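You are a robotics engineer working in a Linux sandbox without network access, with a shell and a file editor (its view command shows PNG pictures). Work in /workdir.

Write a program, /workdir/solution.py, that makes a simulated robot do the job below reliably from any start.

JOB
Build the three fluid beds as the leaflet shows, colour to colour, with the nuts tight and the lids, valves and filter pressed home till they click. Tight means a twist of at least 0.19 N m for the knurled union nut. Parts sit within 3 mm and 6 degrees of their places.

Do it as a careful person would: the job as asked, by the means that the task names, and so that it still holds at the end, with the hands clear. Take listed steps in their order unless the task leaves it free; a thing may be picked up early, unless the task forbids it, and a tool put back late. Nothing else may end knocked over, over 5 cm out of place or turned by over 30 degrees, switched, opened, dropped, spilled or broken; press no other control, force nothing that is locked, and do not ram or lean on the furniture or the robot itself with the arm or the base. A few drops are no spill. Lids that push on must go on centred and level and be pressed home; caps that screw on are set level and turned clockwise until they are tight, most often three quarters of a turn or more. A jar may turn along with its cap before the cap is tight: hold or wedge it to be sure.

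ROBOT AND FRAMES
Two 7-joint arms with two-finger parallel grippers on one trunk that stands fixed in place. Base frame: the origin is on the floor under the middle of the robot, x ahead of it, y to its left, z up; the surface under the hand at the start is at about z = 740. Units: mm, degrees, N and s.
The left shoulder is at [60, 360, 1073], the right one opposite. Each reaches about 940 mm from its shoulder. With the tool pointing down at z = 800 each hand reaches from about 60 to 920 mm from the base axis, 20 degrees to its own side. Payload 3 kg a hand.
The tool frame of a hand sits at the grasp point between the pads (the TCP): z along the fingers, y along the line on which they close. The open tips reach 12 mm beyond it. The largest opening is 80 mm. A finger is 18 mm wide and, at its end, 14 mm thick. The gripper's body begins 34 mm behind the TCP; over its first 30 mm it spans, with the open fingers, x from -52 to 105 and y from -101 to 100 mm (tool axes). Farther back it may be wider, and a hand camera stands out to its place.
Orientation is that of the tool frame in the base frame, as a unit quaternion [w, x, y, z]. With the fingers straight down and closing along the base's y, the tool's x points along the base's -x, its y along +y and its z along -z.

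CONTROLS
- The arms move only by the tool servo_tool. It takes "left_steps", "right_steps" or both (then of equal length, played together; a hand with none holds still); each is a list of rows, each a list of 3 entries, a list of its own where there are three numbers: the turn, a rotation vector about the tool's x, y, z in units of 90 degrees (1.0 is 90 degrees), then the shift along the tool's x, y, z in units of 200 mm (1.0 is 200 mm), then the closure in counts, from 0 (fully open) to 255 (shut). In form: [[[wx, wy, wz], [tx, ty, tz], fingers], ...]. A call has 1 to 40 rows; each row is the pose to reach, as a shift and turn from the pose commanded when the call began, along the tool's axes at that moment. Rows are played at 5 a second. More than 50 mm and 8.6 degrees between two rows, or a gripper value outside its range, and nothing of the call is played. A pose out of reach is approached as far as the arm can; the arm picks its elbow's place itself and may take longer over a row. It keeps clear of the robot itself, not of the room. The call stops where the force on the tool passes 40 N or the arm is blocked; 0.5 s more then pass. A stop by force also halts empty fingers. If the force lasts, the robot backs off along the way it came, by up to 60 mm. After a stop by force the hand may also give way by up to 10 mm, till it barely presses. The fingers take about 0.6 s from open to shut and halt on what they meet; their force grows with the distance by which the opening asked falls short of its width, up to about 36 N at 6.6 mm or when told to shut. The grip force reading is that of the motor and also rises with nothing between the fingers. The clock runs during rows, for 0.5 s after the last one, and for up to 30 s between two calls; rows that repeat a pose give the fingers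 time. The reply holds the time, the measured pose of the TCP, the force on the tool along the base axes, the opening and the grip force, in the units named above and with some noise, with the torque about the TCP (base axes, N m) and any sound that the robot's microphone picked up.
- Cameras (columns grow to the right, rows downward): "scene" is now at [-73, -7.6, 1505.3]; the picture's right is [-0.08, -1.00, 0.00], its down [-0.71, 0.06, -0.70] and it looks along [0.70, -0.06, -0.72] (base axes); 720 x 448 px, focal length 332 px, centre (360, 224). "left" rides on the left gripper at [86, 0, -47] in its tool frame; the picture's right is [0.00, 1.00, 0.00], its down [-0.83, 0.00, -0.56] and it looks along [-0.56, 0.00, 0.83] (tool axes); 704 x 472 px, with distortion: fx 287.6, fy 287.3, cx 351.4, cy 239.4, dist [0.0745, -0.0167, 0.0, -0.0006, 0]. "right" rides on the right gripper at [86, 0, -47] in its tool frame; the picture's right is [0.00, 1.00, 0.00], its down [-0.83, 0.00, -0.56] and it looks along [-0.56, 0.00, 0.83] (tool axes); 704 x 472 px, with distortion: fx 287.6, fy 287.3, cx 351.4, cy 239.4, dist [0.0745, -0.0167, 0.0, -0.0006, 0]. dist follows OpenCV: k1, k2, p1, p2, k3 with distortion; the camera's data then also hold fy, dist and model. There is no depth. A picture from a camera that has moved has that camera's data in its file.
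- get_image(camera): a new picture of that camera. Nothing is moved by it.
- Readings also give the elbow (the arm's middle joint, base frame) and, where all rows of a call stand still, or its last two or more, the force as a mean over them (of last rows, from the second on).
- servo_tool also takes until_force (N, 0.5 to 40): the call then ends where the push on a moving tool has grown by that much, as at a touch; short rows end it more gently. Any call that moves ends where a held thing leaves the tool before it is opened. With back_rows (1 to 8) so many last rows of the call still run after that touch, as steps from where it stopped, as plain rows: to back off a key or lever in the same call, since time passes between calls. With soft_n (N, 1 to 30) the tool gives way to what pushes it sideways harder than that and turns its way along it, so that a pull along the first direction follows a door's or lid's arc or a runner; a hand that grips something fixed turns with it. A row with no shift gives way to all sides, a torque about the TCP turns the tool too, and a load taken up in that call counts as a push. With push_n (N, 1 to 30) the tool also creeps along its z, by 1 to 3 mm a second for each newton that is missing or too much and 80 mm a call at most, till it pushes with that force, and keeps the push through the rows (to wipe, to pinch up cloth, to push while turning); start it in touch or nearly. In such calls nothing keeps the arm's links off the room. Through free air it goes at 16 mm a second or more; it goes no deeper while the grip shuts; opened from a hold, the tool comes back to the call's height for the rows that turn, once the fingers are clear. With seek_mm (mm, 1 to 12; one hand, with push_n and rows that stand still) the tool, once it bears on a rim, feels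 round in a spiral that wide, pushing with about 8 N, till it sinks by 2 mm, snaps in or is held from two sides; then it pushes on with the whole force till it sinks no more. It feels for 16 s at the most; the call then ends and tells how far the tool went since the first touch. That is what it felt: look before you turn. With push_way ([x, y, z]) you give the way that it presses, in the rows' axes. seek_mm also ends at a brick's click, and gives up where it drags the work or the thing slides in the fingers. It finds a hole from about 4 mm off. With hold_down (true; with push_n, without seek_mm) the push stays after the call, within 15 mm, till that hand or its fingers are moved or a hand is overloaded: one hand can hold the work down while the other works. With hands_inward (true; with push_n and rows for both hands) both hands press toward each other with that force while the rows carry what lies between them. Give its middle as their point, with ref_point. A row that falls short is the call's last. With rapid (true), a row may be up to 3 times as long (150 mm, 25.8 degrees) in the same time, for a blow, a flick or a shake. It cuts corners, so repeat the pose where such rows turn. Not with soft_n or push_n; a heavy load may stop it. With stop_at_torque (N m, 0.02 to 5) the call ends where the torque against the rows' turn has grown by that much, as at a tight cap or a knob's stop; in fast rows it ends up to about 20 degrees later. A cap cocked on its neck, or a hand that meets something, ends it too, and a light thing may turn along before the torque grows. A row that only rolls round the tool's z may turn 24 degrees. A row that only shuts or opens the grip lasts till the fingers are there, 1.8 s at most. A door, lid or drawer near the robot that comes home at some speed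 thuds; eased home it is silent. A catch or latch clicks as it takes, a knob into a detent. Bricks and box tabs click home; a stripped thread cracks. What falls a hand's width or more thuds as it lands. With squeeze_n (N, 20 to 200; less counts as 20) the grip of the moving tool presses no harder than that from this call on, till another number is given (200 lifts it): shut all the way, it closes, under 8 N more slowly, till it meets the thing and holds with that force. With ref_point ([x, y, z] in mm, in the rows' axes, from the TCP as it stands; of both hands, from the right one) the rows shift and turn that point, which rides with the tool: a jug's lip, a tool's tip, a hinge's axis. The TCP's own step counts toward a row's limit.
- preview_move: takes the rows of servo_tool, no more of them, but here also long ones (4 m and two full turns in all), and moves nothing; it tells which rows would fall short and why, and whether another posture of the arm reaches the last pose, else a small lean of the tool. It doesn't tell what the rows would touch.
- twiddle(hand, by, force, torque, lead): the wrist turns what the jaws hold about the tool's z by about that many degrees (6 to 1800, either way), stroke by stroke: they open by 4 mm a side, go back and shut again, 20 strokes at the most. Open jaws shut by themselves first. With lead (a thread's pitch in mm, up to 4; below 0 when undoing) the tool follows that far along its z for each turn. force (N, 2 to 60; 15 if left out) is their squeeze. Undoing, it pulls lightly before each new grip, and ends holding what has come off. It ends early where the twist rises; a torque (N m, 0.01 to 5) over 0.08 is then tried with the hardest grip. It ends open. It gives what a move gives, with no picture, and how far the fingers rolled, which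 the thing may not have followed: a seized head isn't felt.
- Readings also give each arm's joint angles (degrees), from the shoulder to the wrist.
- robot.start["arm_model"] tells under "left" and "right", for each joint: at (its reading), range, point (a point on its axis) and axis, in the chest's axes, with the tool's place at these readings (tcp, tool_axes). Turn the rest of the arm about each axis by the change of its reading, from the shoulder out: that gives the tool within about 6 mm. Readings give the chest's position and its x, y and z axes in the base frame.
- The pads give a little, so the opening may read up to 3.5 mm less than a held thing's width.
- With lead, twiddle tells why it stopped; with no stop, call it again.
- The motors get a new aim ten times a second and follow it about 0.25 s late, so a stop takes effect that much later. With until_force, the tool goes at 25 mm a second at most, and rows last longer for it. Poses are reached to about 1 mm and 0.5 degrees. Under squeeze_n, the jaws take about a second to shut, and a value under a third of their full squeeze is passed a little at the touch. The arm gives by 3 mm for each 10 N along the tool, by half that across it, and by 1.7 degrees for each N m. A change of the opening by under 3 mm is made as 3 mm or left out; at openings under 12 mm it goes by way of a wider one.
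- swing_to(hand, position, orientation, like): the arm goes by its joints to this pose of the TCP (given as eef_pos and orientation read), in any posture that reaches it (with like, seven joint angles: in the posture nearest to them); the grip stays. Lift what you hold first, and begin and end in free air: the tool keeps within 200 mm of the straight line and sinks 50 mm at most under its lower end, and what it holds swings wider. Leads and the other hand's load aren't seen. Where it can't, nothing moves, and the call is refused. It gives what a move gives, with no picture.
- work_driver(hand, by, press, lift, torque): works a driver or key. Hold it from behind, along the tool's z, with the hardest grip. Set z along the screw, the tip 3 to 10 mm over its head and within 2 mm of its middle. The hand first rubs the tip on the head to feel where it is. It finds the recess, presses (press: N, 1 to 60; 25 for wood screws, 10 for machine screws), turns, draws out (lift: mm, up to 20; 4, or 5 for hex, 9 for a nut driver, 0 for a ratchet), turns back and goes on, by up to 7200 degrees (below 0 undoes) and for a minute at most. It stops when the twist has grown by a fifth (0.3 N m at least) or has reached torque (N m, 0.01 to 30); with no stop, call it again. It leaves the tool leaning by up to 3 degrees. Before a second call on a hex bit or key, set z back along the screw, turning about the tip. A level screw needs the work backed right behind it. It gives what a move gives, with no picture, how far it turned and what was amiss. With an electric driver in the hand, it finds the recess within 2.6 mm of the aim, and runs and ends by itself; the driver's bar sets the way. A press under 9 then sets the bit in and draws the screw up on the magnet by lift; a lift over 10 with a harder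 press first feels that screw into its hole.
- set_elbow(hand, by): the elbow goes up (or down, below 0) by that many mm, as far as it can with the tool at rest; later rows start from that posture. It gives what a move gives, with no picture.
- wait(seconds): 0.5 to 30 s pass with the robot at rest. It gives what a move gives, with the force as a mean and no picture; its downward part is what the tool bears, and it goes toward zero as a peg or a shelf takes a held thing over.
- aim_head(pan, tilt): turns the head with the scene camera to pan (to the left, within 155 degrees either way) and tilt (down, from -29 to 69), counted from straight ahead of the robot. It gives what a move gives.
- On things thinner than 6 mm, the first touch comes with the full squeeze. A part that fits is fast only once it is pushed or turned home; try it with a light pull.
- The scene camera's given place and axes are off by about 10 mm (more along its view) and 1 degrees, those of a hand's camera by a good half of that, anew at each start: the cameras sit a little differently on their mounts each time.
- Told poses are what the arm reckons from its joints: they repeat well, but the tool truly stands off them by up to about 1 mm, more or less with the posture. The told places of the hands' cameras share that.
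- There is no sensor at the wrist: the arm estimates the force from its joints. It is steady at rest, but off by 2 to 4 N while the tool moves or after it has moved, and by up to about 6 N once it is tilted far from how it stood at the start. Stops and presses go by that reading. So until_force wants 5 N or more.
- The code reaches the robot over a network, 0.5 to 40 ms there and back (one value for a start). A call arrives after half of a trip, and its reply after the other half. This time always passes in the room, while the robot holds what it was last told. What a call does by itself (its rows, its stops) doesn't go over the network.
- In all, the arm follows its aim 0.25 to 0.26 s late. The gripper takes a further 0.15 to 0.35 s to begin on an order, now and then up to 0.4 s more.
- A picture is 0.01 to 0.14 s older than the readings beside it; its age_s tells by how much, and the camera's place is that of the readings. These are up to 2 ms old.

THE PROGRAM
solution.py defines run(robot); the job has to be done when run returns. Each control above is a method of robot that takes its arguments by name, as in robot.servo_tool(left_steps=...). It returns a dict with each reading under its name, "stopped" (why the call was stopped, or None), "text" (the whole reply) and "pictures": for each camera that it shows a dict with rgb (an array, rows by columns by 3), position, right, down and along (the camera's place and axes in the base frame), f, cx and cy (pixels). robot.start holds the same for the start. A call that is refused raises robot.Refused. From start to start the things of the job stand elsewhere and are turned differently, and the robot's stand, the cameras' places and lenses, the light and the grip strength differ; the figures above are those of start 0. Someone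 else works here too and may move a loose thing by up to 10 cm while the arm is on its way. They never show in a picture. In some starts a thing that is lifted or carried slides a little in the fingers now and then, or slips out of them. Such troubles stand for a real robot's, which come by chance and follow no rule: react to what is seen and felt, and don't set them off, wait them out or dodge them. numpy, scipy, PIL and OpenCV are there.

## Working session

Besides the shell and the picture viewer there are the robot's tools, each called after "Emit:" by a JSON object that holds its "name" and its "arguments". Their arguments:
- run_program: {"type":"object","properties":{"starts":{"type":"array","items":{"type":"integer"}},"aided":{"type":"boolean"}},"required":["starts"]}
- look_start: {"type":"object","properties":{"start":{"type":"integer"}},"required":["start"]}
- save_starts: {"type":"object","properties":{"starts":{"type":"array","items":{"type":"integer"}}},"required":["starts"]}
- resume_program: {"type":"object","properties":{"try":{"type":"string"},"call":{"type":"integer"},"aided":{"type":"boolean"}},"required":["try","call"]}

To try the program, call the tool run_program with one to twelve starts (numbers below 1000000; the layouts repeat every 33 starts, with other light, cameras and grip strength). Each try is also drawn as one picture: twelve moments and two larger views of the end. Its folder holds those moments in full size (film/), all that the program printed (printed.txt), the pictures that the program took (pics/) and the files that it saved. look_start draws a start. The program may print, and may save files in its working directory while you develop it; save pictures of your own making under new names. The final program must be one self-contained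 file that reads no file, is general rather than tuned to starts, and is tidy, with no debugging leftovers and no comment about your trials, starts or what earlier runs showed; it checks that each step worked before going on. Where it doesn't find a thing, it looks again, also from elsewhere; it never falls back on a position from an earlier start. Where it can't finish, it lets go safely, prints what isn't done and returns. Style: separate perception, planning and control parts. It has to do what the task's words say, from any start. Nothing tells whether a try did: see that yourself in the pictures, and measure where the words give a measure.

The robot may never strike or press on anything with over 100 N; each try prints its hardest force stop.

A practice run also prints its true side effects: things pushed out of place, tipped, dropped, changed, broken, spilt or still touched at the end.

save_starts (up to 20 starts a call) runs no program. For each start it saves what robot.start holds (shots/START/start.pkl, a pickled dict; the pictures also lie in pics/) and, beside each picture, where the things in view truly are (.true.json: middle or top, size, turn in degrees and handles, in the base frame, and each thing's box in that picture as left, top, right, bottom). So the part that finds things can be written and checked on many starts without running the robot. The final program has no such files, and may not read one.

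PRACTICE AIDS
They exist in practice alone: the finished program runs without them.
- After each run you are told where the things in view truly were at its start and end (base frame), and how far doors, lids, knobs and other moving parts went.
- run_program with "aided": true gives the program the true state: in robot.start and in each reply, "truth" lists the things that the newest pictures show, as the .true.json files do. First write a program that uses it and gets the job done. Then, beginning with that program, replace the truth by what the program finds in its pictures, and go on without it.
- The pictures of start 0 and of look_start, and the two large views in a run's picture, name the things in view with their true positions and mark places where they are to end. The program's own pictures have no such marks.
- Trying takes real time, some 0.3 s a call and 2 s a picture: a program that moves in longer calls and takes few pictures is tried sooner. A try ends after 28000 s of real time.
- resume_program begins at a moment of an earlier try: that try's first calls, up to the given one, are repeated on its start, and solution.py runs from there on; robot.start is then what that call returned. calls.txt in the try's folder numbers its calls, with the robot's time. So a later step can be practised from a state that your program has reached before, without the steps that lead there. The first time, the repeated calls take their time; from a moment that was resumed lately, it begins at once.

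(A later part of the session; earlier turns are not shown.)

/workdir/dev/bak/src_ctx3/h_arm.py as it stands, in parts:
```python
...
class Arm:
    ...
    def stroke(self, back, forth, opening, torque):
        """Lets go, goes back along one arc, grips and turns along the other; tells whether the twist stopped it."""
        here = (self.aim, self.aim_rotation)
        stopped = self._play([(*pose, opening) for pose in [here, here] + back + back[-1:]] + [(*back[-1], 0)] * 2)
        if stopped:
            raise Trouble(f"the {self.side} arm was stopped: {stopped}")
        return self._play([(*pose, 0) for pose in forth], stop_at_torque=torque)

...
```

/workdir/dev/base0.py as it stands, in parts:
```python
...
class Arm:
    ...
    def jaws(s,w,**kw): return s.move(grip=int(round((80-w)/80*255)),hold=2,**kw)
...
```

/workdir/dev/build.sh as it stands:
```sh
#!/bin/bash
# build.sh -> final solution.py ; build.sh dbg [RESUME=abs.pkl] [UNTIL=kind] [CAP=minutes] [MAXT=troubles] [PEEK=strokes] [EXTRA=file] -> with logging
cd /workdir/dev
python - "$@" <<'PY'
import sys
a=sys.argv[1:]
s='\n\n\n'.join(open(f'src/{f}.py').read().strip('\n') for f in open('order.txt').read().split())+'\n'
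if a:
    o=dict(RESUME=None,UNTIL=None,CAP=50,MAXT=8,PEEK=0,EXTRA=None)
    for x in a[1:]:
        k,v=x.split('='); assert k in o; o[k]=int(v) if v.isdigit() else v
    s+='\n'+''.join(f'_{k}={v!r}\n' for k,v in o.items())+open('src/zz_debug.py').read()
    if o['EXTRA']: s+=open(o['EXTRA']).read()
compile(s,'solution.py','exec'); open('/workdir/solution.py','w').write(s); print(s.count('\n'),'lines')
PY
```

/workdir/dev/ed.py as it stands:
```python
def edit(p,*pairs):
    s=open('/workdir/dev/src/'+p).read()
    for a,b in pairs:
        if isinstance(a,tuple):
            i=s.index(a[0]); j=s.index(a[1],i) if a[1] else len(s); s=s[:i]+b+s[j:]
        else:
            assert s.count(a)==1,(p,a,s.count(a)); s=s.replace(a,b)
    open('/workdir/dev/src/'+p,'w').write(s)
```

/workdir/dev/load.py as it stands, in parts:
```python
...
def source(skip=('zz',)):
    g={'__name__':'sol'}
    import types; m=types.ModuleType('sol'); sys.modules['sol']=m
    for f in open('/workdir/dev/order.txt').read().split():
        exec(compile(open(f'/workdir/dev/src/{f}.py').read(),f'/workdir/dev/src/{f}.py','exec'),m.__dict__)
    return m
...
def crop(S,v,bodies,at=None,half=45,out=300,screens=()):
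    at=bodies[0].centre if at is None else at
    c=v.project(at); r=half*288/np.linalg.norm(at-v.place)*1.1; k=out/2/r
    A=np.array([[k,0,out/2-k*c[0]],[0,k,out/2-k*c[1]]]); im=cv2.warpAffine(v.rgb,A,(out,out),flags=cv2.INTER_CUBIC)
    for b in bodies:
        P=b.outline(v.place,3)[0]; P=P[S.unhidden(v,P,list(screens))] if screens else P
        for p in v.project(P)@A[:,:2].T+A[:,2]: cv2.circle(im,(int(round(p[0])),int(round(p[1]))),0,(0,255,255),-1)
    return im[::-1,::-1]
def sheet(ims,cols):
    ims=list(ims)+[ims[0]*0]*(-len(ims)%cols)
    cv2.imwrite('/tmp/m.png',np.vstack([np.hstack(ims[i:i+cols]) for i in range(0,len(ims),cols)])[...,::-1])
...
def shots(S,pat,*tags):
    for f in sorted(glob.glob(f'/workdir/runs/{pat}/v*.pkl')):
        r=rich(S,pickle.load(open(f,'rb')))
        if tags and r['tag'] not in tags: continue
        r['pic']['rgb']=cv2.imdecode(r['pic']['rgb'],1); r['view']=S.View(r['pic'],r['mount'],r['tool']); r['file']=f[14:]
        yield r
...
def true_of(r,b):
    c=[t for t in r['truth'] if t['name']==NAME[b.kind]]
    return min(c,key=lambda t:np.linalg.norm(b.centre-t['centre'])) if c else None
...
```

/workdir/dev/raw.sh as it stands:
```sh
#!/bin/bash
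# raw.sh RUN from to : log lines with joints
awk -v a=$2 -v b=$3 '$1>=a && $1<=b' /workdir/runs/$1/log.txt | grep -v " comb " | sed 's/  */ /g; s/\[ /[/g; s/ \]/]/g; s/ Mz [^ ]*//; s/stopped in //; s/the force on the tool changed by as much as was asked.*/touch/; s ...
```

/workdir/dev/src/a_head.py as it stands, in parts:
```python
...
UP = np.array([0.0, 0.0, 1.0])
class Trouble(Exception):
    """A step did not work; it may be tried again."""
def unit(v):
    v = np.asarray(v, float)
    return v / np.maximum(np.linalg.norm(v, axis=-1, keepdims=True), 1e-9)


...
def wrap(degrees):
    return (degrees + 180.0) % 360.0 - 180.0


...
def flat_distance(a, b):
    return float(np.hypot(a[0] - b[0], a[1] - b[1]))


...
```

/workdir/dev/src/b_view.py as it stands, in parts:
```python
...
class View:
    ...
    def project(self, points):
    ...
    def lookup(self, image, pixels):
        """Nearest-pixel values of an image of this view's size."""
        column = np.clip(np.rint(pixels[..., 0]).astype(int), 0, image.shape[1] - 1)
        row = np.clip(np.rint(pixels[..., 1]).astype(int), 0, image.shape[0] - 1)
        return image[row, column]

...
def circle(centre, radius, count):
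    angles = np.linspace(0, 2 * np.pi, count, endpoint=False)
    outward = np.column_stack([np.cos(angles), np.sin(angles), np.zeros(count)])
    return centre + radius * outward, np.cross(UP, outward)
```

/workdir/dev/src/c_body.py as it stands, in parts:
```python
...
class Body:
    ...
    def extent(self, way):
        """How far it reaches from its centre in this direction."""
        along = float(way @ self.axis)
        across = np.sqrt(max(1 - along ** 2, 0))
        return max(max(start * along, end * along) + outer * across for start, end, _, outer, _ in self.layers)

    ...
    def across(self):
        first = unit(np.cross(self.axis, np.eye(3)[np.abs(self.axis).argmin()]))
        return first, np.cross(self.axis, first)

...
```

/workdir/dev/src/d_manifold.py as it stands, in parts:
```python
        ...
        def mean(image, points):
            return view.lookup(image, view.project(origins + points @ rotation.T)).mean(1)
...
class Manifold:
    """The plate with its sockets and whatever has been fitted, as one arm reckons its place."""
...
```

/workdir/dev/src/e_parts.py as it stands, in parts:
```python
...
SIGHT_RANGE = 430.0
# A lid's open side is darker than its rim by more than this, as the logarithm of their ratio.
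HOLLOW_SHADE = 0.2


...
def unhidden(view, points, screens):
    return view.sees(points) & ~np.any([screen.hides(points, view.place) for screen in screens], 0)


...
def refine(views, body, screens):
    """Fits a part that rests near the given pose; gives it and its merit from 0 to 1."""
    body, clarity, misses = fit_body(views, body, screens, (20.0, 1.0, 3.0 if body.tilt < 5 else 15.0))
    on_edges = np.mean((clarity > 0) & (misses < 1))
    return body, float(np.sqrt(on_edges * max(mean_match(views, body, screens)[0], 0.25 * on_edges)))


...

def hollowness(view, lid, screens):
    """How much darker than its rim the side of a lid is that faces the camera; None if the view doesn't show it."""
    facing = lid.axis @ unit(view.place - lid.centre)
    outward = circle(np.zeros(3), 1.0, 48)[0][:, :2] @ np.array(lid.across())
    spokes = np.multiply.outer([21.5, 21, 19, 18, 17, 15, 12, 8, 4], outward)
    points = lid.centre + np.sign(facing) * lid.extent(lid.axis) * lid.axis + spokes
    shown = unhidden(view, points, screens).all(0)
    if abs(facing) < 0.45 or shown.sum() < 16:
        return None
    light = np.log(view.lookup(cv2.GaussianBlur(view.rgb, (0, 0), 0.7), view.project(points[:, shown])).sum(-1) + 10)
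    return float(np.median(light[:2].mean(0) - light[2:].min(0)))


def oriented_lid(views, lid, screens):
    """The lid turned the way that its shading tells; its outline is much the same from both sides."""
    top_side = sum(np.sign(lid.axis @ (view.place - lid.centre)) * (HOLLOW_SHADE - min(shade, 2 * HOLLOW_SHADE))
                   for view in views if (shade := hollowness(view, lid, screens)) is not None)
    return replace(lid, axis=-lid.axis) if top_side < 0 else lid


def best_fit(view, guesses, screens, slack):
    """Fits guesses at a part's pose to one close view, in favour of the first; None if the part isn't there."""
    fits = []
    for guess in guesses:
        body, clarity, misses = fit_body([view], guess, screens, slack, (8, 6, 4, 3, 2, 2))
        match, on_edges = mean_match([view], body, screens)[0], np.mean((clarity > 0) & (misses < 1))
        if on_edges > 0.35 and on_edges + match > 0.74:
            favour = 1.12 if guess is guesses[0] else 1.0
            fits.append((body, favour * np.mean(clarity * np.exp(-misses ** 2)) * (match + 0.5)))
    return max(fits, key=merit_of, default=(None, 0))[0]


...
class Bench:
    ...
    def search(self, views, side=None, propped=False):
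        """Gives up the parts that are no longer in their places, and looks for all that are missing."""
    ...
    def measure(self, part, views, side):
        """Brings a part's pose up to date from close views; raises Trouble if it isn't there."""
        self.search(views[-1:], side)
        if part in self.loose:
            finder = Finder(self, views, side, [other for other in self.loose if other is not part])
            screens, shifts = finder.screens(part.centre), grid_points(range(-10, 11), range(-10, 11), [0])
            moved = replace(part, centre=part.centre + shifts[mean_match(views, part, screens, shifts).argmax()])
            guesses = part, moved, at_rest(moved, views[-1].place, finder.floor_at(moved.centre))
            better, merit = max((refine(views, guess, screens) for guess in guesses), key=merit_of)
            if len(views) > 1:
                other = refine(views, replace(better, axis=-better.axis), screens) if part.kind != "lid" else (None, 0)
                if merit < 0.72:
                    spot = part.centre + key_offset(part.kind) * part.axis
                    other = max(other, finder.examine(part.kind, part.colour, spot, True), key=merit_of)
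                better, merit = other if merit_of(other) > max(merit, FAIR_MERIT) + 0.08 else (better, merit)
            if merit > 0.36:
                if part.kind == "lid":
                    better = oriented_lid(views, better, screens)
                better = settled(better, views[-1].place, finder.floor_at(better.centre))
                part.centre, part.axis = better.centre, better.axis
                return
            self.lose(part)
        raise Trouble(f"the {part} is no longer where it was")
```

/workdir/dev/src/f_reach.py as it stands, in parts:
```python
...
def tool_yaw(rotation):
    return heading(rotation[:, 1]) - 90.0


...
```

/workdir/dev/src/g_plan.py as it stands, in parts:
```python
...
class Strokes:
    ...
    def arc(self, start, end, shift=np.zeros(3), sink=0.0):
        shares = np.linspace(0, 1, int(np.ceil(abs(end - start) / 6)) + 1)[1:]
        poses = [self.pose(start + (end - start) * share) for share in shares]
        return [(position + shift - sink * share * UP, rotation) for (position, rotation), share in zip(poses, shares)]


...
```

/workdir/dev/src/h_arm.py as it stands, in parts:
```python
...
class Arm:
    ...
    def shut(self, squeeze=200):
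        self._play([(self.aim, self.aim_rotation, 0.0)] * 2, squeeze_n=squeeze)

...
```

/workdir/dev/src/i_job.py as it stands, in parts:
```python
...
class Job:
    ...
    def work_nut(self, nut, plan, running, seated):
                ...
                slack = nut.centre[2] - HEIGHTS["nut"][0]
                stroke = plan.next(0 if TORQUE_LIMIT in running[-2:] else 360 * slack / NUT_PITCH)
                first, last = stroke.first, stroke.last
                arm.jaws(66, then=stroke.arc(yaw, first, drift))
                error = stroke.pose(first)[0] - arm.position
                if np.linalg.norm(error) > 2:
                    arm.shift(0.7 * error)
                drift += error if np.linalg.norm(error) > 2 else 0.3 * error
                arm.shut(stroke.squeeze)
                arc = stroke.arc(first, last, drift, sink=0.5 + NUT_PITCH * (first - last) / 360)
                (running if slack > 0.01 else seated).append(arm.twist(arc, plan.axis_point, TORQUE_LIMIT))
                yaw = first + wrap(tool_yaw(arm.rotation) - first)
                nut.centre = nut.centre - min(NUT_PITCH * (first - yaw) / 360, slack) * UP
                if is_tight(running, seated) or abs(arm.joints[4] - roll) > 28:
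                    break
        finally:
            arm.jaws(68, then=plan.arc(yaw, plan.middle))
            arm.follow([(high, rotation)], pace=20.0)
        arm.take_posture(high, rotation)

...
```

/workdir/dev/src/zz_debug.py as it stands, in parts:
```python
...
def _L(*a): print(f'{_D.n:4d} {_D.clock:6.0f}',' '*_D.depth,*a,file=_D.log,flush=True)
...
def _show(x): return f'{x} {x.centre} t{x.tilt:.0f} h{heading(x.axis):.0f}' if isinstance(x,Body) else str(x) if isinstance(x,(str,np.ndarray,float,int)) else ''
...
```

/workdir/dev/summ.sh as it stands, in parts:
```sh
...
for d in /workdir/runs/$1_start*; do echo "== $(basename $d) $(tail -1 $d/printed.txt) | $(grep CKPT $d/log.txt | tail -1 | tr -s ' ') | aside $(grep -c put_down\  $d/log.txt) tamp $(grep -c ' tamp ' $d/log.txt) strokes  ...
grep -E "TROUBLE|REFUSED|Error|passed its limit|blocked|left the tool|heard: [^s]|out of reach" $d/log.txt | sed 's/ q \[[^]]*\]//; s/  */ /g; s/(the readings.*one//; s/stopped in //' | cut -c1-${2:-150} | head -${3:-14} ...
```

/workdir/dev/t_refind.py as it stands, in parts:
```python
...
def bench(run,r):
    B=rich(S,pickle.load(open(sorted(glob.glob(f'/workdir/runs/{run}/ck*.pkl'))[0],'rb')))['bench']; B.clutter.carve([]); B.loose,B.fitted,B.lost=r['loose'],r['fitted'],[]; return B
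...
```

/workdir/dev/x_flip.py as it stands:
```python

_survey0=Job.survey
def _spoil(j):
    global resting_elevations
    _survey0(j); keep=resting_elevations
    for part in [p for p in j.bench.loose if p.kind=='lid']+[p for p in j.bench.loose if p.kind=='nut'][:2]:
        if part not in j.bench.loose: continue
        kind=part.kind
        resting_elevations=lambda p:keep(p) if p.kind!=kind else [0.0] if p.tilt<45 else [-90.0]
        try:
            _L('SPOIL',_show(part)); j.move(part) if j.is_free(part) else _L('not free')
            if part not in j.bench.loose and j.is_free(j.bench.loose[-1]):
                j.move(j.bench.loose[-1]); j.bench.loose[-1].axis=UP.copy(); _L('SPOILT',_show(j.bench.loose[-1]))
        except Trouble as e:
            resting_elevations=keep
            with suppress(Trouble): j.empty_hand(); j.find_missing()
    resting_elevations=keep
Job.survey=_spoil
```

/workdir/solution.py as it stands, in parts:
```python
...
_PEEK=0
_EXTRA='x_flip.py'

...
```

```bash
cd /workdir/dev; cat > t_nutup.py <<'E'
from load import *
S=source(); ims=[]
for run,ns in (('041_start22',(436,439,564,567,600,603)),('041_start7',(490,493,523,526,552,555)),('041_start135',(483,486,623,626,662,665))):
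    for r in shots(S,run,'take'):
        if r['n'] in ns: ims.append(crop(S,r['view'],[],at=r['subject'].centre,half=38,out=250))
sheet(ims,6)
E
python t_nutup.py; cd ..; for s in 135 22 7; do echo == $s; grep -vE " \. |look |comb" runs/041_start$s/log.txt | sed 's/  */ /g; s/\[ /[/g; s/ \]/]/g' | cut -c1-125 | awk '$1>=68 && $1<=166' | grep -E "lid|TROUBLE" | head -24; done
```

```text
== 135
 68 81 SPOIL purple lid [590.2 196.1 747.1] t1 h30
 68 81 take purple lid [590.2 196.1 747.1] t1 h30 
 70 92 measure purple lid [590.2 196.1 747.1] t1 h30 left
 70 92 -> purple lid [590.4 196. 747.7] t0 h0 true [592.0, 197.0, 747.0] tilt 0 err [-1.6 -1. 0.7]
 73 96 measure purple lid [590.4 196. 747.7] t0 h0 left
 73 96 -> purple lid [590.7 196.2 747.7] t0 h0 true [592.0, 197.0, 747.0] tilt 0 err [-1.3 -0.8 0.7]
 73 96 grip purple lid [590.7 196.2 747.7] t0 h0 
 77 103 held purple lid [-7.7 -0. 10.2] t135 h0 left yaw 60 lean -45 open 59
 84 131 take purple lid [406.4 124.8 763.7] t90 h30 
 87 136 measure purple lid [406.4 124.8 763.7] t90 h30 left
 87 136 -> purple lid [403.8 127.1 763.7] t90 h29 true [405.0, 127.0, 764.0] tilt 90 err [-1.2 0.1 -0.3]
 90 140 measure purple lid [403.8 127.1 763.7] t90 h29 left
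 90 140 -> purple lid [403.7 127.2 763.7] t90 h29 true [405.0, 127.0, 764.0] tilt 90 err [-1.3 0.2 -0.3]
 90 140 grip purple lid [403.7 127.2 763.7] t90 h29 
 96 150 held purple lid [-1.5 0. 4.4] t45 h0 left yaw -151 lean -45 open 59
 101 163 SPOILT purple lid [406.6 124.8 747.8] t0 h0
 101 163 SPOIL green lid [752.7 49.8 746.1] t0 h118
 101 163 take green lid [752.7 49.8 746.1] t0 h118 
 110 182 measure green lid [752.7 49.8 746.1] t0 h118 right
 110 182 -> green lid [752.7 50. 747.5] t0 h0 true [753.0, 51.0, 747.0] tilt 0 err [-0.3 -1. 0.5]
 113 186 measure green lid [752.7 50. 747.5] t0 h0 right
 113 186 -> green lid [752.7 50. 747.5] t0 h0 true [753.0, 51.0, 747.0] tilt 0 err [-0.3 -1. 0.5]
 113 186 grip green lid [752.7 50. 747.5] t0 h0 
 117 193 held green lid [-7.4 -0. 10.4] t135 h0 right yaw -210 lean -45 open 59
== 22
 68 83 SPOIL purple lid [759.9 144.2 747.] t0 h-27
 68 83 SPOIL green lid [768. 269. 746.5] t0 h39
 68 83 take green lid [768. 269. 746.5] t0 h39 
 70 96 measure green lid [768. 269. 746.5] t0 h39 left
 70 96 -> green lid [766.5 268.6 747.2] t0 h0 true [767.0, 269.0, 747.0] tilt 0 err [-0.5 -0.4 0.2]
 73 100 measure green lid [766.5 268.6 747.2] t0 h0 left
 73 100 -> green lid [767.8 269.3 747.2] t0 h0 true [767.0, 269.0, 747.0] tilt 0 err [0.8 0.3 0.2]
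 73 100 grip green lid [767.8 269.3 747.2] t0 h0 
 80 110 held green lid [-7.3 0. 9.8] t135 h-0 left yaw -90 lean -45 open 59
 87 134 take green lid [476.5 156.3 763.2] t90 h30 
 90 140 measure green lid [476.5 156.3 763.2] t90 h30 left
 90 140 TROUBLE the green lid is no longer where it was
 90 140 SPOIL orange lid [551.9 -24.8 747.6] t6 h-145
 90 140 take orange lid [551.9 -24.8 747.6] t6 h-145 
 99 156 measure orange lid [551.9 -24.8 747.6] t6 h-145 right
 99 156 -> orange lid [551.3 -24.1 748.] t0 h0 true [514.0, 158.0, 748.0] tilt 180 err [37.3 -182.1 -0.]
 102 160 measure orange lid [551.3 -24.1 748.] t0 h0 right
 102 160 -> orange lid [551.5 -24.9 748.] t0 h0 true [514.0, 158.0, 748.0] tilt 180 err [37.5 -182.9 -0.]
 102 160 grip orange lid [551.5 -24.9 748.] t0 h0 
 106 167 held orange lid [-7.3 0. 9.9] t135 h0 right yaw -210 lean -45 open 59
 110 176 take orange lid [456.5 -44.5 764.] t90 h30 
 119 195 measure orange lid [456.5 -44.5 764.] t90 h30 left
 119 195 TROUBLE the orange lid is no longer where it was
== 7
 68 82 SPOIL purple lid [741.5 268.1 746.8] t0 h-10
 68 82 take purple lid [741.5 268.1 746.8] t0 h-10 
 70 94 measure purple lid [741.5 268.1 746.8] t0 h-10 left
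 70 94 -> purple lid [741.4 268. 747.1] t0 h0 true [742.0, 269.0, 747.0] tilt 0 err [-0.6 -1. 0.1]
 73 97 measure purple lid [741.4 268. 747.1] t0 h0 left
 73 97 -> purple lid [742.4 268.3 747.1] t0 h0 true [742.0, 269.0, 747.0] tilt 0 err [0.4 -0.7 0.1]
 73 97 grip purple lid [742.4 268.3 747.1] t0 h0 
 79 107 held purple lid [-7.4 0. 10.1] t135 h0 left yaw -90 lean -45 open 59
 84 125 take purple lid [407.7 105. 763.2] t90 h-30 
 93 144 measure purple lid [407.7 105. 763.2] t90 h-30 right
 93 144 TROUBLE the purple lid is no longer where it was
 93 144 SPOIL green lid [880.7 316.4 746.6] t0 h-94
 93 144 take green lid [880.7 316.4 746.6] t0 h-94 
 103 163 measure green lid [880.7 316.4 746.6] t0 h-94 left
 103 163 -> green lid [881. 314.9 747.1] t0 h0 true [881.0, 316.0, 747.0] tilt 0 err [-0. -1.1 0.1]
 106 167 measure green lid [881. 314.9 747.1] t0 h0 left
 106 167 -> green lid [881.6 315.7 747.1] t0 h0 true [881.0, 316.0, 747.0] tilt 0 err [0.6 -0.3 0.1]
 106 167 grip green lid [881.6 315.7 747.1] t0 h0 
 110 176 held green lid [-7.3 0. 9.9] t135 h-0 left yaw -150 lean -45 open 59
 114 187 take green lid [389.2 164.6 763.1] t90 h-30 
 123 206 measure green lid [389.2 164.6 763.1] t90 h-30 right
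 123 206 TROUBLE the green lid is no longer where it was
 123 206 SPOIL orange lid [758.4 146.6 746.6] t1 h-16
 123 206 take orange lid [758.4 146.6 746.6] t1 h-16 
```

View /tmp/m.png

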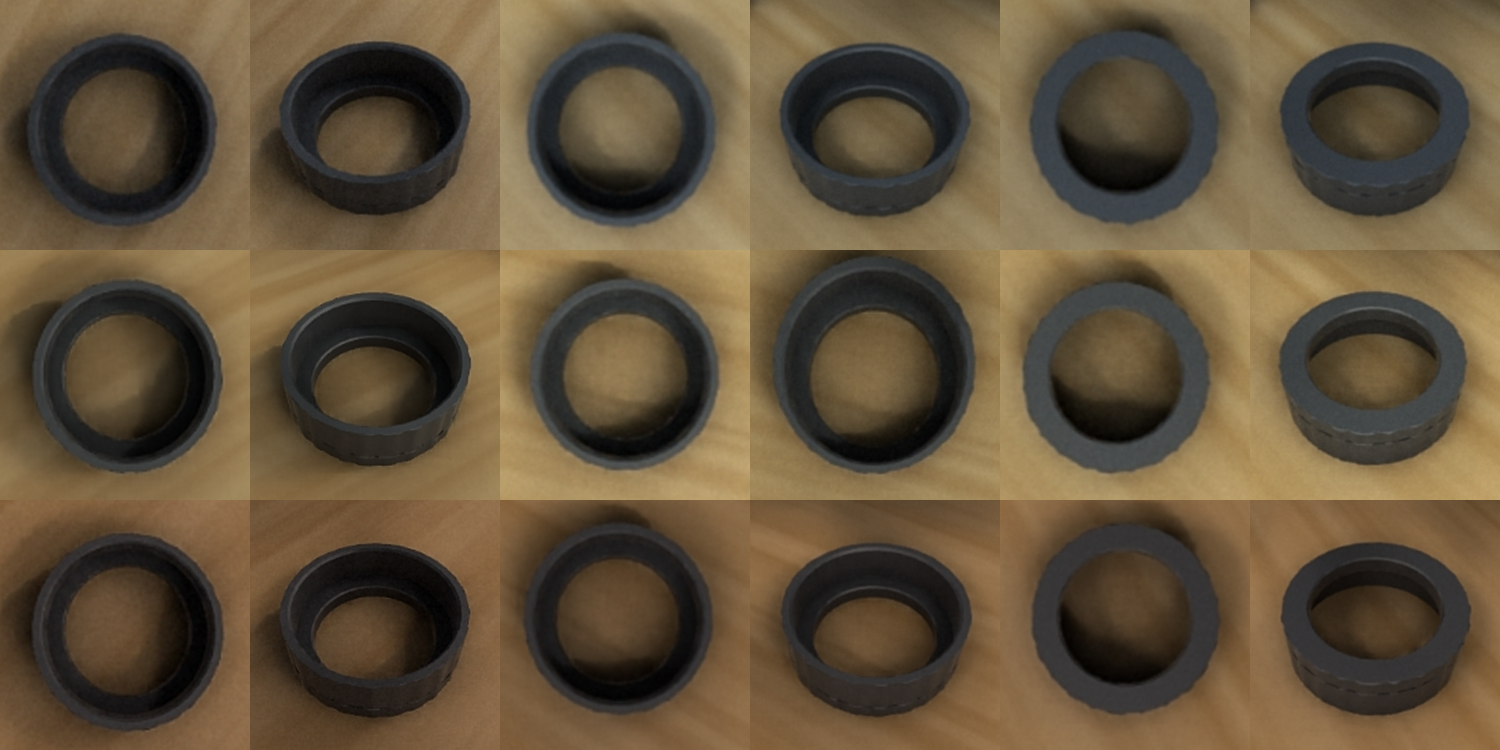

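```bash
cd /workdir/dev; python - <<'E'
from ed import edit
edit('e_parts.py',
(('def hollowness(','def best_fit('),
'''def hollowness(view, cap, screens):
    """How much darker within its rim the side of a cap is that faces the camera; None if the view doesn't show it."""
    (_, _, skirt, outer, _), (_, _, hole, _, _) = cap.layers
    radii = np.r_[(skirt + outer) / 2 - [0.1, 0.7], np.linspace(hole + 2, skirt - 1.3, 9)]
    facing = cap.axis @ unit(view.place - cap.centre)
    spokes = np.multiply.outer(radii, circle(np.zeros(3), 1.0, 48)[0][:, :2] @ np.array(cap.across()))
    points = cap.centre + np.sign(facing) * cap.extent(cap.axis) * cap.axis + spokes
    shown = unhidden(view, points, screens).all(0)
    if abs(facing) < 0.45 or shown.sum() < 16:
        return None
    light = np.log(view.lookup(cv2.GaussianBlur(view.rgb, (0, 0), 0.7), view.project(points[:, shown])).sum(-1) + 10)
    return float(np.median(light[:2].mean(0) - light[2:].min(0)))


def oriented(views, cap, screens):
    """A cap turned the way that its shading tells, since its outline is much the same from both sides."""
    limit = HOLLOW_SHADE[cap.kind]
    agreement = sum(np.sign(cap.axis @ (view.place - cap.centre)) * (limit - min(shade, 2 * limit))
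                    for view in views if (shade := hollowness(view, cap, screens)) is not None)
    return replace(cap, axis=-cap.axis) if agreement < 0 else cap


'''),
('''# A lid's open side is darker than its rim by more than this, as the logarithm of their ratio.
HOLLOW_SHADE = 0.2
''','''# The caps: on their open side they are darker within the rim by more than this, as the logarithm of the ratio.
HOLLOW_SHADE = {"lid": 0.2, "nut": 0.15}
'''),
('''                other = refine(views, replace(better, axis=-better.axis), screens) if part.kind != "lid" else (None, 0)
''','''                other = (None, 0) if is_cap else refine(views, replace(better, axis=-better.axis), screens)
'''),
('''                if part.kind == "lid":
                    better = oriented_lid(views, better, screens)
''','''                better = oriented(views, better, screens) if is_cap else better
'''),
('''            if len(views) > 1:
                other =''','''            is_cap = part.kind in HOLLOW_SHADE
            if len(views) > 1:
                other ='''))
E
cat > t_hollow.py <<'E'
from load import *
S=source(); res={}
for run in sys.argv[1:]:
    for r in shots(S,run,'take'):
        p=r['subject']
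        if p.kind not in('lid','nut'): continue
        sc=[S.Manifold(r['frame'],r['fitted'])]+[b for b in r['loose'] if 5<S.flat_distance(b.centre,p.centre)<110]
        b,m=S.refine([r['view']],p,sc); h=S.hollowness(r['view'],b,sc); t=true_of(r,p) if r['truth'] else None
        if t and np.linalg.norm(b.centre-t['centre'])>10: t=None
        if m>0.36: res.setdefault((p.kind,p.colour,t and round(t['tilt']/90)),[]).append((h,r['file'][1:3]+r['file'][9:-4]))
for k,v in sorted(res.items(),key=str):
    h=sorted(x for x in v if x[0] is not None); print(k,len(v),'none',len(v)-len(h),' '.join(f'{a:.2f}:{f}' for a,f in (h[:4]+h[-1:] if k[2]==2 else h[:1]+h[-4:] if k[2]==0 else h if k[2]==1 else [x for x in h if x[0]>0.07][:14])))
E
python t_hollow.py '03[3-9]_*' '027_start[19]' '027_start10' '028_start11' '041_*'
```

```text
Traceback (most recent call last):
  File "/workdir/dev/t_hollow.py", line 8, in <module>
    b,m=S.refine([r['view']],p,sc); h=S.hollowness(r['view'],b,sc); t=true_of(r,p) if r['truth'] else None
                                      ~~~~~~~~~~~~^^^^^^^^^^^^^^^^
  File "/workdir/dev/src/e_parts.py", line 188, in hollowness
    radii = np.r_[(skirt + outer) / 2 - [0.1, 0.7], np.linspace(hole + 2, skirt - 1.3, 9)]
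                  ~~~~~~~~~~~~~~~~~~~~^~~~~~~~~~~~
TypeError: unsupported operand type(s) for -: 'float' and 'list'
```

```bash
cd /workdir/dev; python - <<'E'
from ed import edit
edit('e_parts.py',('np.r_[(skirt + outer) / 2 - [0.1, 0.7], np.linspace(hole + 2, skirt - 1.3, 9)]','np.r_[(skirt + outer) / 2 - np.array([0.1, 0.7]), np.linspace(hole + 2, skirt - 1.3, 9)]'))
E
python t_hollow.py '03[3-9]_*' '027_start[19]' '027_start10' '028_start11' '041_*'
```

```text
('lid', 'green', 0) 26 none 0 -0.01:271/v0746 0.06:279/v0584 0.08:279/v0587 0.08:3319/v1042 0.13:41135/v0113
('lid', 'green', 2) 2 none 0 0.84:271/v0767 0.85:271/v0764 0.85:271/v0764
('lid', 'green', None) 40 none 0 0.08:3621/v1155 0.11:3730/v1104 0.11:3623/v1077 0.72:271/v0784 0.88:271/v0787
('lid', 'orange', 0) 4 none 0 0.01:3339/v1040 0.01:3339/v1040 0.02:41135/v0135 0.02:3339/v1043 0.05:41135/v0138
('lid', 'orange', 1) 2 none 2 
('lid', 'orange', None) 51 none 0 0.08:3728/v1159 0.11:4122/v0102 0.12:3625/v1283 0.13:3625/v1286
('lid', 'purple', 0) 20 none 0 -0.05:3339/v0985 0.05:279/v0529 0.05:3319/v1016 0.07:417/v0073 0.08:279/v0533
('lid', 'purple', 1) 2 none 2 
('lid', 'purple', None) 44 none 0 0.07:39110/v1167
('nut', '', 0) 96 none 0 -0.01:271/v0645 0.03:2811/v0398 0.03:332/v0333 0.03:3518/v0330 0.03:332/v0296
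('nut', '', 1) 14 none 13 0.39:417/v0188
('nut', '', 2) 14 none 1 0.53:4122/v0567 0.57:417/v0493 0.61:279/v0453 0.65:4122/v0564 1.75:4122/v0545
('nut', '', None) 106 none 3 0.45:41135/v0236 0.50:41135/v0626 0.66:41135/v0486 0.70:41135/v0632 0.71:41135/v0629 0.79:41135/v0483 1.11:41135/v0595
```

```bash
cd /workdir/dev; python - <<'E'
from ed import edit
edit('e_parts.py',
('''    limit = HOLLOW_SHADE[cap.kind]
    agreement = sum(np.sign(cap.axis @ (view.place - cap.centre)) * (limit - min(shade, 2 * limit))
''','''    agreement = sum(np.sign(cap.axis @ (view.place - cap.centre)) * (HOLLOW_SHADE - min(shade, 2 * HOLLOW_SHADE))
'''),
('''# The caps: on their open side they are darker within the rim by more than this, as the logarithm of the ratio.
HOLLOW_SHADE = {"lid": 0.2, "nut": 0.15}
''','''# On its open side a cap is darker within its rim, by more than this logarithm of the ratio.
CAPS, HOLLOW_SHADE = ("lid", "nut"), 0.25
'''),
('''            is_cap = part.kind in HOLLOW_SHADE
''',''),
('(None, 0) if is_cap else','(None, 0) if part.kind in CAPS else'),
('if is_cap else better','if part.kind in CAPS else better'))
E
cd ..; W=200 dev/raw.sh 041_start135 699 735; grep -n -B3 -A1 "passed its limit" runs/041_start7/log.txt runs/041_start135/log.txt | sed 's/  */ /g; s/\[ /[/g' | cut -c14-210 | tail -22
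```

```text
699 look inspect
699 seen nut [626. -110.8 800.6] t1 h25 rise -0.1 true [627.0, -110.0, 801.0] tilt 0 err [-1. -0.8 -0.4]
699 CKPT 12 0
699 persist
699 find_missing
699 tighten nut [0. 95. 32.7] t0 h0
700 . servo r 2 [623.9 -112.4 895.6] F [0.7 0.3 1.] w 68.2 q [40 21 -15 125 17 17 -13] 
701 . servo r 10 [609. 82.3 969.5] F [-0.9 1.4 1.7] w 68.2 q [78 34 -41 101 1 38 57] 
702 . swing r 0 [607.8 82.8 970.3] F [-0.9 2.2 0.6] w 68.2 q [100 49 -64 110 -8 20 76] 
703 . servo r 5 [607.8 82.7 856.] F [-0.8 2.7 0.1] w 68.2 q [95 62 -57 108 -4 13 82] 
704 . servo r 13 until_f [607.5 82.7 797.5] F [0.4 2.1 2.] w 68.2 q [93 68 -54 105 -2 11 85] 
705 . servo r 5 [607.2 76.8 796.6] F [-0.3 1. 1.7] w 65.1 q [88 66 -52 111 -9 -11 76] 
706 . servo r 2 [605.8 77.5 797.5] F [-2.9 2.6 3.] w 45.8 q [88 66 -52 112 -9 -12 75] 
707 . servo r 7 stop_at [595.2 89.1 802.6] F [-6.3 4.5 2.] w 0.0 q [94 67 -54 106 -1 12 84] STOP row 6 (right hand): the force on the tool passed its limit at 67 N (the readings are from after the sto
708 . servo r 2 [595.5 88.9 802.5] F [0.5 2.5 0.1] w 67.5 q [94 67 -55 106 -1 12 84] 
709 . servo r 9 [608.5 81.3 969.5] F [0.1 3.5 2.1] w 67.5 q [100 50 -65 110 -5 20 74] 
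709 TROUBLE the right arm was stopped: row 6 (right hand): the force on the tool passed its limit at 67 N (the readings are from after the stop)
709 find_missing
709 tighten nut [0. 95. 32.7] t0 h0
710 . servo r 5 [609. 81.3 856.3] F [-1.6 2.1 -0.6] w 67.5 q [95 62 -58 108 -2 13 80] 
711 . servo r 13 until_f [608.8 81.6 796.9] F [0.5 1.3 1.7] w 67.5 q [93 69 -54 105 0 11 83] 
712 . servo r 5 [607.7 75.7 796.3] F [-0.1 2.4 1.1] w 67.5 q [88 66 -52 111 -7 -12 74] 
713 . servo r 2 [607.6 77.2 796.3] F [-1.3 6.1 0.4] w 53.5 q [88 66 -52 111 -7 -12 74] 
714 . servo r 7 stop_at [606.1 81.6 797.5] F [-6.4 4.6 1.] w 46.2 q [92 68 -54 109 -2 0 78] STOP row 3 (right hand): the torque grew by the amount asked
714 twist 0.50 
715 . servo r 2 [611.7 79.5 796.5] F [-0.8 3. 0.9] w 65.8 q [91 68 -54 107 -1 2 79] 
716 . servo r 2 [611.6 80.1 796.4] F [-1. 4.4 0.3] w 57.4 q [91 68 -54 107 -1 2 79] 
717 . servo r 3 stop_at [611.8 84. 796.5] F [-2.2 -0.1 1.5] w 57.4 q [93 71 -55 101 3 18 85] 
717 twist 0.50 
718 . servo r 4 [611.2 80. 796.7] F [0.2 2.2 0.1] w 66.4 q [92 68 -54 107 -1 3 78] 
719 . servo r 2 [611.5 80.8 796.9] F [0.3 2.5 -1.4] w 57.2 q [92 69 -54 107 0 3 78] 
720 . servo r 3 stop_at [611.8 84.1 796.8] F [0.9 1.8 2.6] w 57.2 q [93 71 -56 101 4 19 85] 
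720 twist 0.10 
721 . servo r 6 [608.2 77.3 796.6] F [-1.3 3.3 1.9] w 66.2 q [88 66 -51 111 -5 -12 71] 
722 . servo r 2 [608.6 76.9 796.8] F [-0.8 3.4 1.7] w 56.1 q [88 66 -51 111 -5 -12 71] 
723 . servo r 7 stop_at [610.2 88.4 796.6] F [-0.8 2.7 3.9] w 56.1 q [93 74 -57 93 7 34 91] 
723 twist 0.12 
724 . servo r 8 [608. 76.4 796.6] F [-0.6 2.3 0.2] w 66.2 q [88 66 -51 112 -4 -12 70] 
725 . servo r 2 [608. 76.5 796.5] F [-0.8 2.8 0.1] w 56.5 q [88 66 -51 112 -4 -12 70] 
726 . servo r 7 stop_at [610.2 88.7 796.3] F [-1.1 5.9 -0.5] w 56.5 q [93 74 -56 93 7 34 91] 
726 twist -0.10 
727 . servo r 8 [608. 76.7 797.1] F [-0.6 1.9 0.1] w 66.4 q [88 66 -51 112 -4 -12 70] 
728 . servo r 2 [608.2 76.5 797.] F [-0.3 1.6 0.1] w 56.1 q [88 66 -51 112 -4 -12 70] 
729 . servo r 7 stop_at [610.1 88.5 796.7] F [0. 2.8 4.] w 56.1 q [93 74 -57 93 8 34 90] 
729 twist -0.04 
730 . servo r 8 [607.7 76.8 796.6] F [0.1 2.4 1.6] w 66.0 q [88 66 -51 112 -3 -12 69] 
731 . servo r 2 [607.9 76.6 796.7] F [0.8 2.2 0.9] w 56.1 q [88 66 -51 112 -3 -12 69] 
732 . servo r 7 stop_at [609.9 88.4 797.] F [0.2 2.9 3.2] w 55.9 q [94 75 -58 92 10 35 90] 
732 twist 0.04 
733 . servo r 8 [607.2 76.8 796.9] F [-1. 1.1 2.4] w 66.0 q [88 66 -51 112 -1 -12 68] 
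734 . servo r 2 [607.8 76.6 796.9] F [-0.3 1. 2.5] w 57.2 q [88 66 -51 111 -1 -12 68] 
735 . servo r 7 stop_at [610.5 87.9 796.5] F [-2.1 2.8 1.3] w 57.2 q [93 75 -58 93 9 35 90] 
735 twist -0.15 
t7/log.txt-1105- 730 1269 . servo r 3 stop_at [611.2 83.5 796.7] F [0.6 -1.8 3.5] Mz 0.13 w 50.0 q [92 69 -54 104 -1 10 83] STOP stopped in row 2 (right hand): the held thing left the tool; the com

t7/log.txt-1109- 733 1273 . servo r 3 stop_at [609.1 81.6 797.7] F [-5.6 -2.2 3.3] Mz -0.25 w 48.6 q [91 68 -54 107 -2 3 80] STOP stopped in row 2 (right hand): the torque grew by the amount asked;
t7/log.txt-1110- 733 1273 twist 0.50 
t7/log.txt-1111- 734 1275 . servo r 2 [612.9 81. 797.7] F [-0.9 -2.5 3.6] Mz 0.26 w 65.6 q [91 68 -54 107 -3 2 80] 
t7/log.txt:1112: 735 1276 . servo r 2 [613. 81.8 796.9] F [-1.3 -2.9 3.1] Mz 0.2 w 50.3 q [91 68 -54 107 -3 2 80] STOP stopped in row 1 (right hand): the force on the tool passed its limit at 40 N 
t7/log.txt-1113- 736 1277 . servo r 3 stop_at [612.7 82. 796.7] F [1.9 -2.3 2.8] Mz 0.05 w 50.3 q [92 69 -54 106 -2 5 81] STOP stopped in row 2 (right hand): the torque grew by the amount asked; th

t135/log.txt-1082- 704 1252 . servo r 13 until_f [607.5 82.7 797.5] F [0.4 2.1 2. ] Mz -0.32 w 68.2 q [93 68 -54 105 -2 11 85] 
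t135/log.txt-1083- 705 1254 . servo r 5 [607.2 76.8 796.6] F [-0.3 1. 1.7] Mz -0.11 w 65.1 q [88 66 -52 111 -9 -11 76] 
t135/log.txt-1084- 706 1256 . servo r 2 [605.8 77.5 797.5] F [-2.9 2.6 3. ] Mz 0.1 w 45.8 q [88 66 -52 112 -9 -12 75] 
t135/log.txt:1085: 707 1258 . servo r 7 stop_at [595.2 89.1 802.6] F [-6.3 4.5 2. ] Mz -0.32 w 0.0 q [94 67 -54 106 -1 12 84] STOP stopped in row 6 (right hand): the force on the tool passed its li
t135/log.txt-1086- 708 1260 . servo r 2 [595.5 88.9 802.5] F [0.5 2.5 0.1] Mz -0.39 w 67.5 q [94 67 -55 106 -1 12 84] 
t135/log.txt-1087- 709 1262 . servo r 9 [608.5 81.3 969.5] F [0.1 3.5 2.1] Mz -0.27 w 67.5 q [100 50 -65 110 -5 20 74] 
t135/log.txt:1088: 709 1262 TROUBLE the right arm was stopped: stopped in row 6 (right hand): the force on the tool passed its limit at 67 N (the readings are from after the stop); the commanded po
t135/log.txt-1089- 709 1262 find_missing

t135/log.txt-1180- 777 1401 twist -0.11 
t135/log.txt-1181- 778 1404 . servo r 8 [608.1 75.8 796.4] F [0.9 1.5 -1.4] Mz -0.03 w 65.8 q [87 65 -46 111 20 -12 47] 
t135/log.txt-1182- 779 1406 . servo r 2 [606.5 77.5 797.7] F [-5.2 2. 4.3] Mz -0.02 w 46.2 q [87 65 -46 111 20 -12 46] 
t135/log.txt:1183: 780 1408 . servo r 7 stop_at [594.8 88.1 801.4] F [-5.4 3.5 1. ] Mz -0.04 w 0.0 q [100 75 -58 106 28 10 61] STOP stopped in row 5 (right hand): the force on the tool passed its l
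t135/log.txt-1184- 781 1408 REFUSED servo_tool row 2 steps farther than a row can; nothing moved
```

```bash
cd /workdir; python - <<'E'
import glob,re,numpy as np
W=[]
for f in sorted(glob.glob('runs/03[3-9]_start*/log.txt')):
    L=[l for l in open(f) if ' . servo' in l]
    for a,b in zip(L,L[1:]):
        if 'stop_at' in b: W.append((float(re.search(r' w ([\d.]+)',a).group(1)),float(re.search(r' w ([\d.]+)',b).group(1)),f[5:16],a.split()[0]))
print(len(W),np.percentile([w[0] for w in W],[0,0.1,1,5,50,100])); print(sorted(W)[:12]); print(sorted(W,key=lambda w:w[1])[:8])
E
```

```text
3584 [54.7    54.7583 55.1    55.4    56.4    58.3   ]
[(54.7, 54.7, '037_start26', '382'), (54.7, 54.7, '037_start26', '391'), (54.7, 54.7, '037_start26', '397'), (54.7, 54.7, '037_start26', '412'), (54.8, 54.8, '037_start27', '357'), (55.1, 54.4, '033_start39', '339'), (55.1, 54.4, '033_start39', '354'), (55.1, 54.5, '037_start27', '635'), (55.1, 54.6, '033_start15', '642'), (55.1, 54.7, '037_start26', '617'), (55.1, 54.7, '037_start26', '629'), (55.1, 54.7, '037_start26', '641')]
[(56.9, 54.2, '036_start22', '1070'), (56.8, 54.2, '037_start27', '477'), (55.2, 54.3, '036_start21', '617'), (55.1, 54.4, '033_start39', '339'), (55.1, 54.4, '033_start39', '354'), (56.5, 54.5, '037_start27', '467'), (56.5, 54.5, '037_start27', '480'), (55.4, 54.5, '037_start27', '564')]
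```

```bash
cd /workdir/dev; python - <<'E'
from ed import edit
edit('i_job.py',
('''                arm.shut(stroke.squeeze)
''','''                arm.shut(stroke.squeeze)
                if arm.width < 2 * nut.radius - 7:
                    raise Trouble("the fingers get no proper hold of a nut")
'''),
('''            arm.jaws(68, then=plan.arc(yaw, plan.middle))
''','''            turned = wrap(tool_yaw(arm.rotation) - plan.middle)
            arm.jaws(68, then=plan.arc(plan.middle + turned, plan.middle) if abs(turned) > 2 else ())
'''))
s=open('x_flip.py').read().replace("    resting_elevations=keep\nJob","    resting_elevations=keep\n    for p in j.bench.loose:\n        if p.kind in CAPS and p.tilt>135: p.axis=UP.copy(); _L('RESET',_show(p))\nJob")
open('x_flip.py','w').write(s)
E
grep -n "def measure" -A26 src/e_parts.py; ./build.sh dbg CAP=80 MAXT=40 EXTRA=x_flip.py
```

```text
494:    def measure(self, part, views, side):
495-        """Brings a part's pose up to date from close views; raises Trouble if it isn't there."""
496-        self.search(views[-1:], side)
497-        if part in self.loose:
498-            finder = Finder(self, views, side, [other for other in self.loose if other is not part])
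499-            screens, shifts = finder.screens(part.centre), grid_points(range(-10, 11), range(-10, 11), [0])
500-            moved = replace(part, centre=part.centre + shifts[mean_match(views, part, screens, shifts).argmax()])
501-            guesses = part, moved, at_rest(moved, views[-1].place, finder.floor_at(moved.centre))
502-            better, merit = max((refine(views, guess, screens) for guess in guesses), key=merit_of)
503-            if len(views) > 1:
504-                other = (None, 0) if part.kind in CAPS else refine(views, replace(better, axis=-better.axis), screens)
505-                if merit < 0.72:
506-                    spot = part.centre + key_offset(part.kind) * part.axis
507-                    other = max(other, finder.examine(part.kind, part.colour, spot, True), key=merit_of)
508-                better, merit = other if merit_of(other) > max(merit, FAIR_MERIT) + 0.08 else (better, merit)
509-            if merit > 0.36:
510-                better = oriented(views, better, screens) if part.kind in CAPS else better
511-                better = settled(better, views[-1].place, finder.floor_at(better.centre))
512-                part.centre, part.axis = better.centre, better.axis
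513-                return
514-            self.lose(part)
515-        raise Trouble(f"the {part} is no longer where it was")
2668 lines
```

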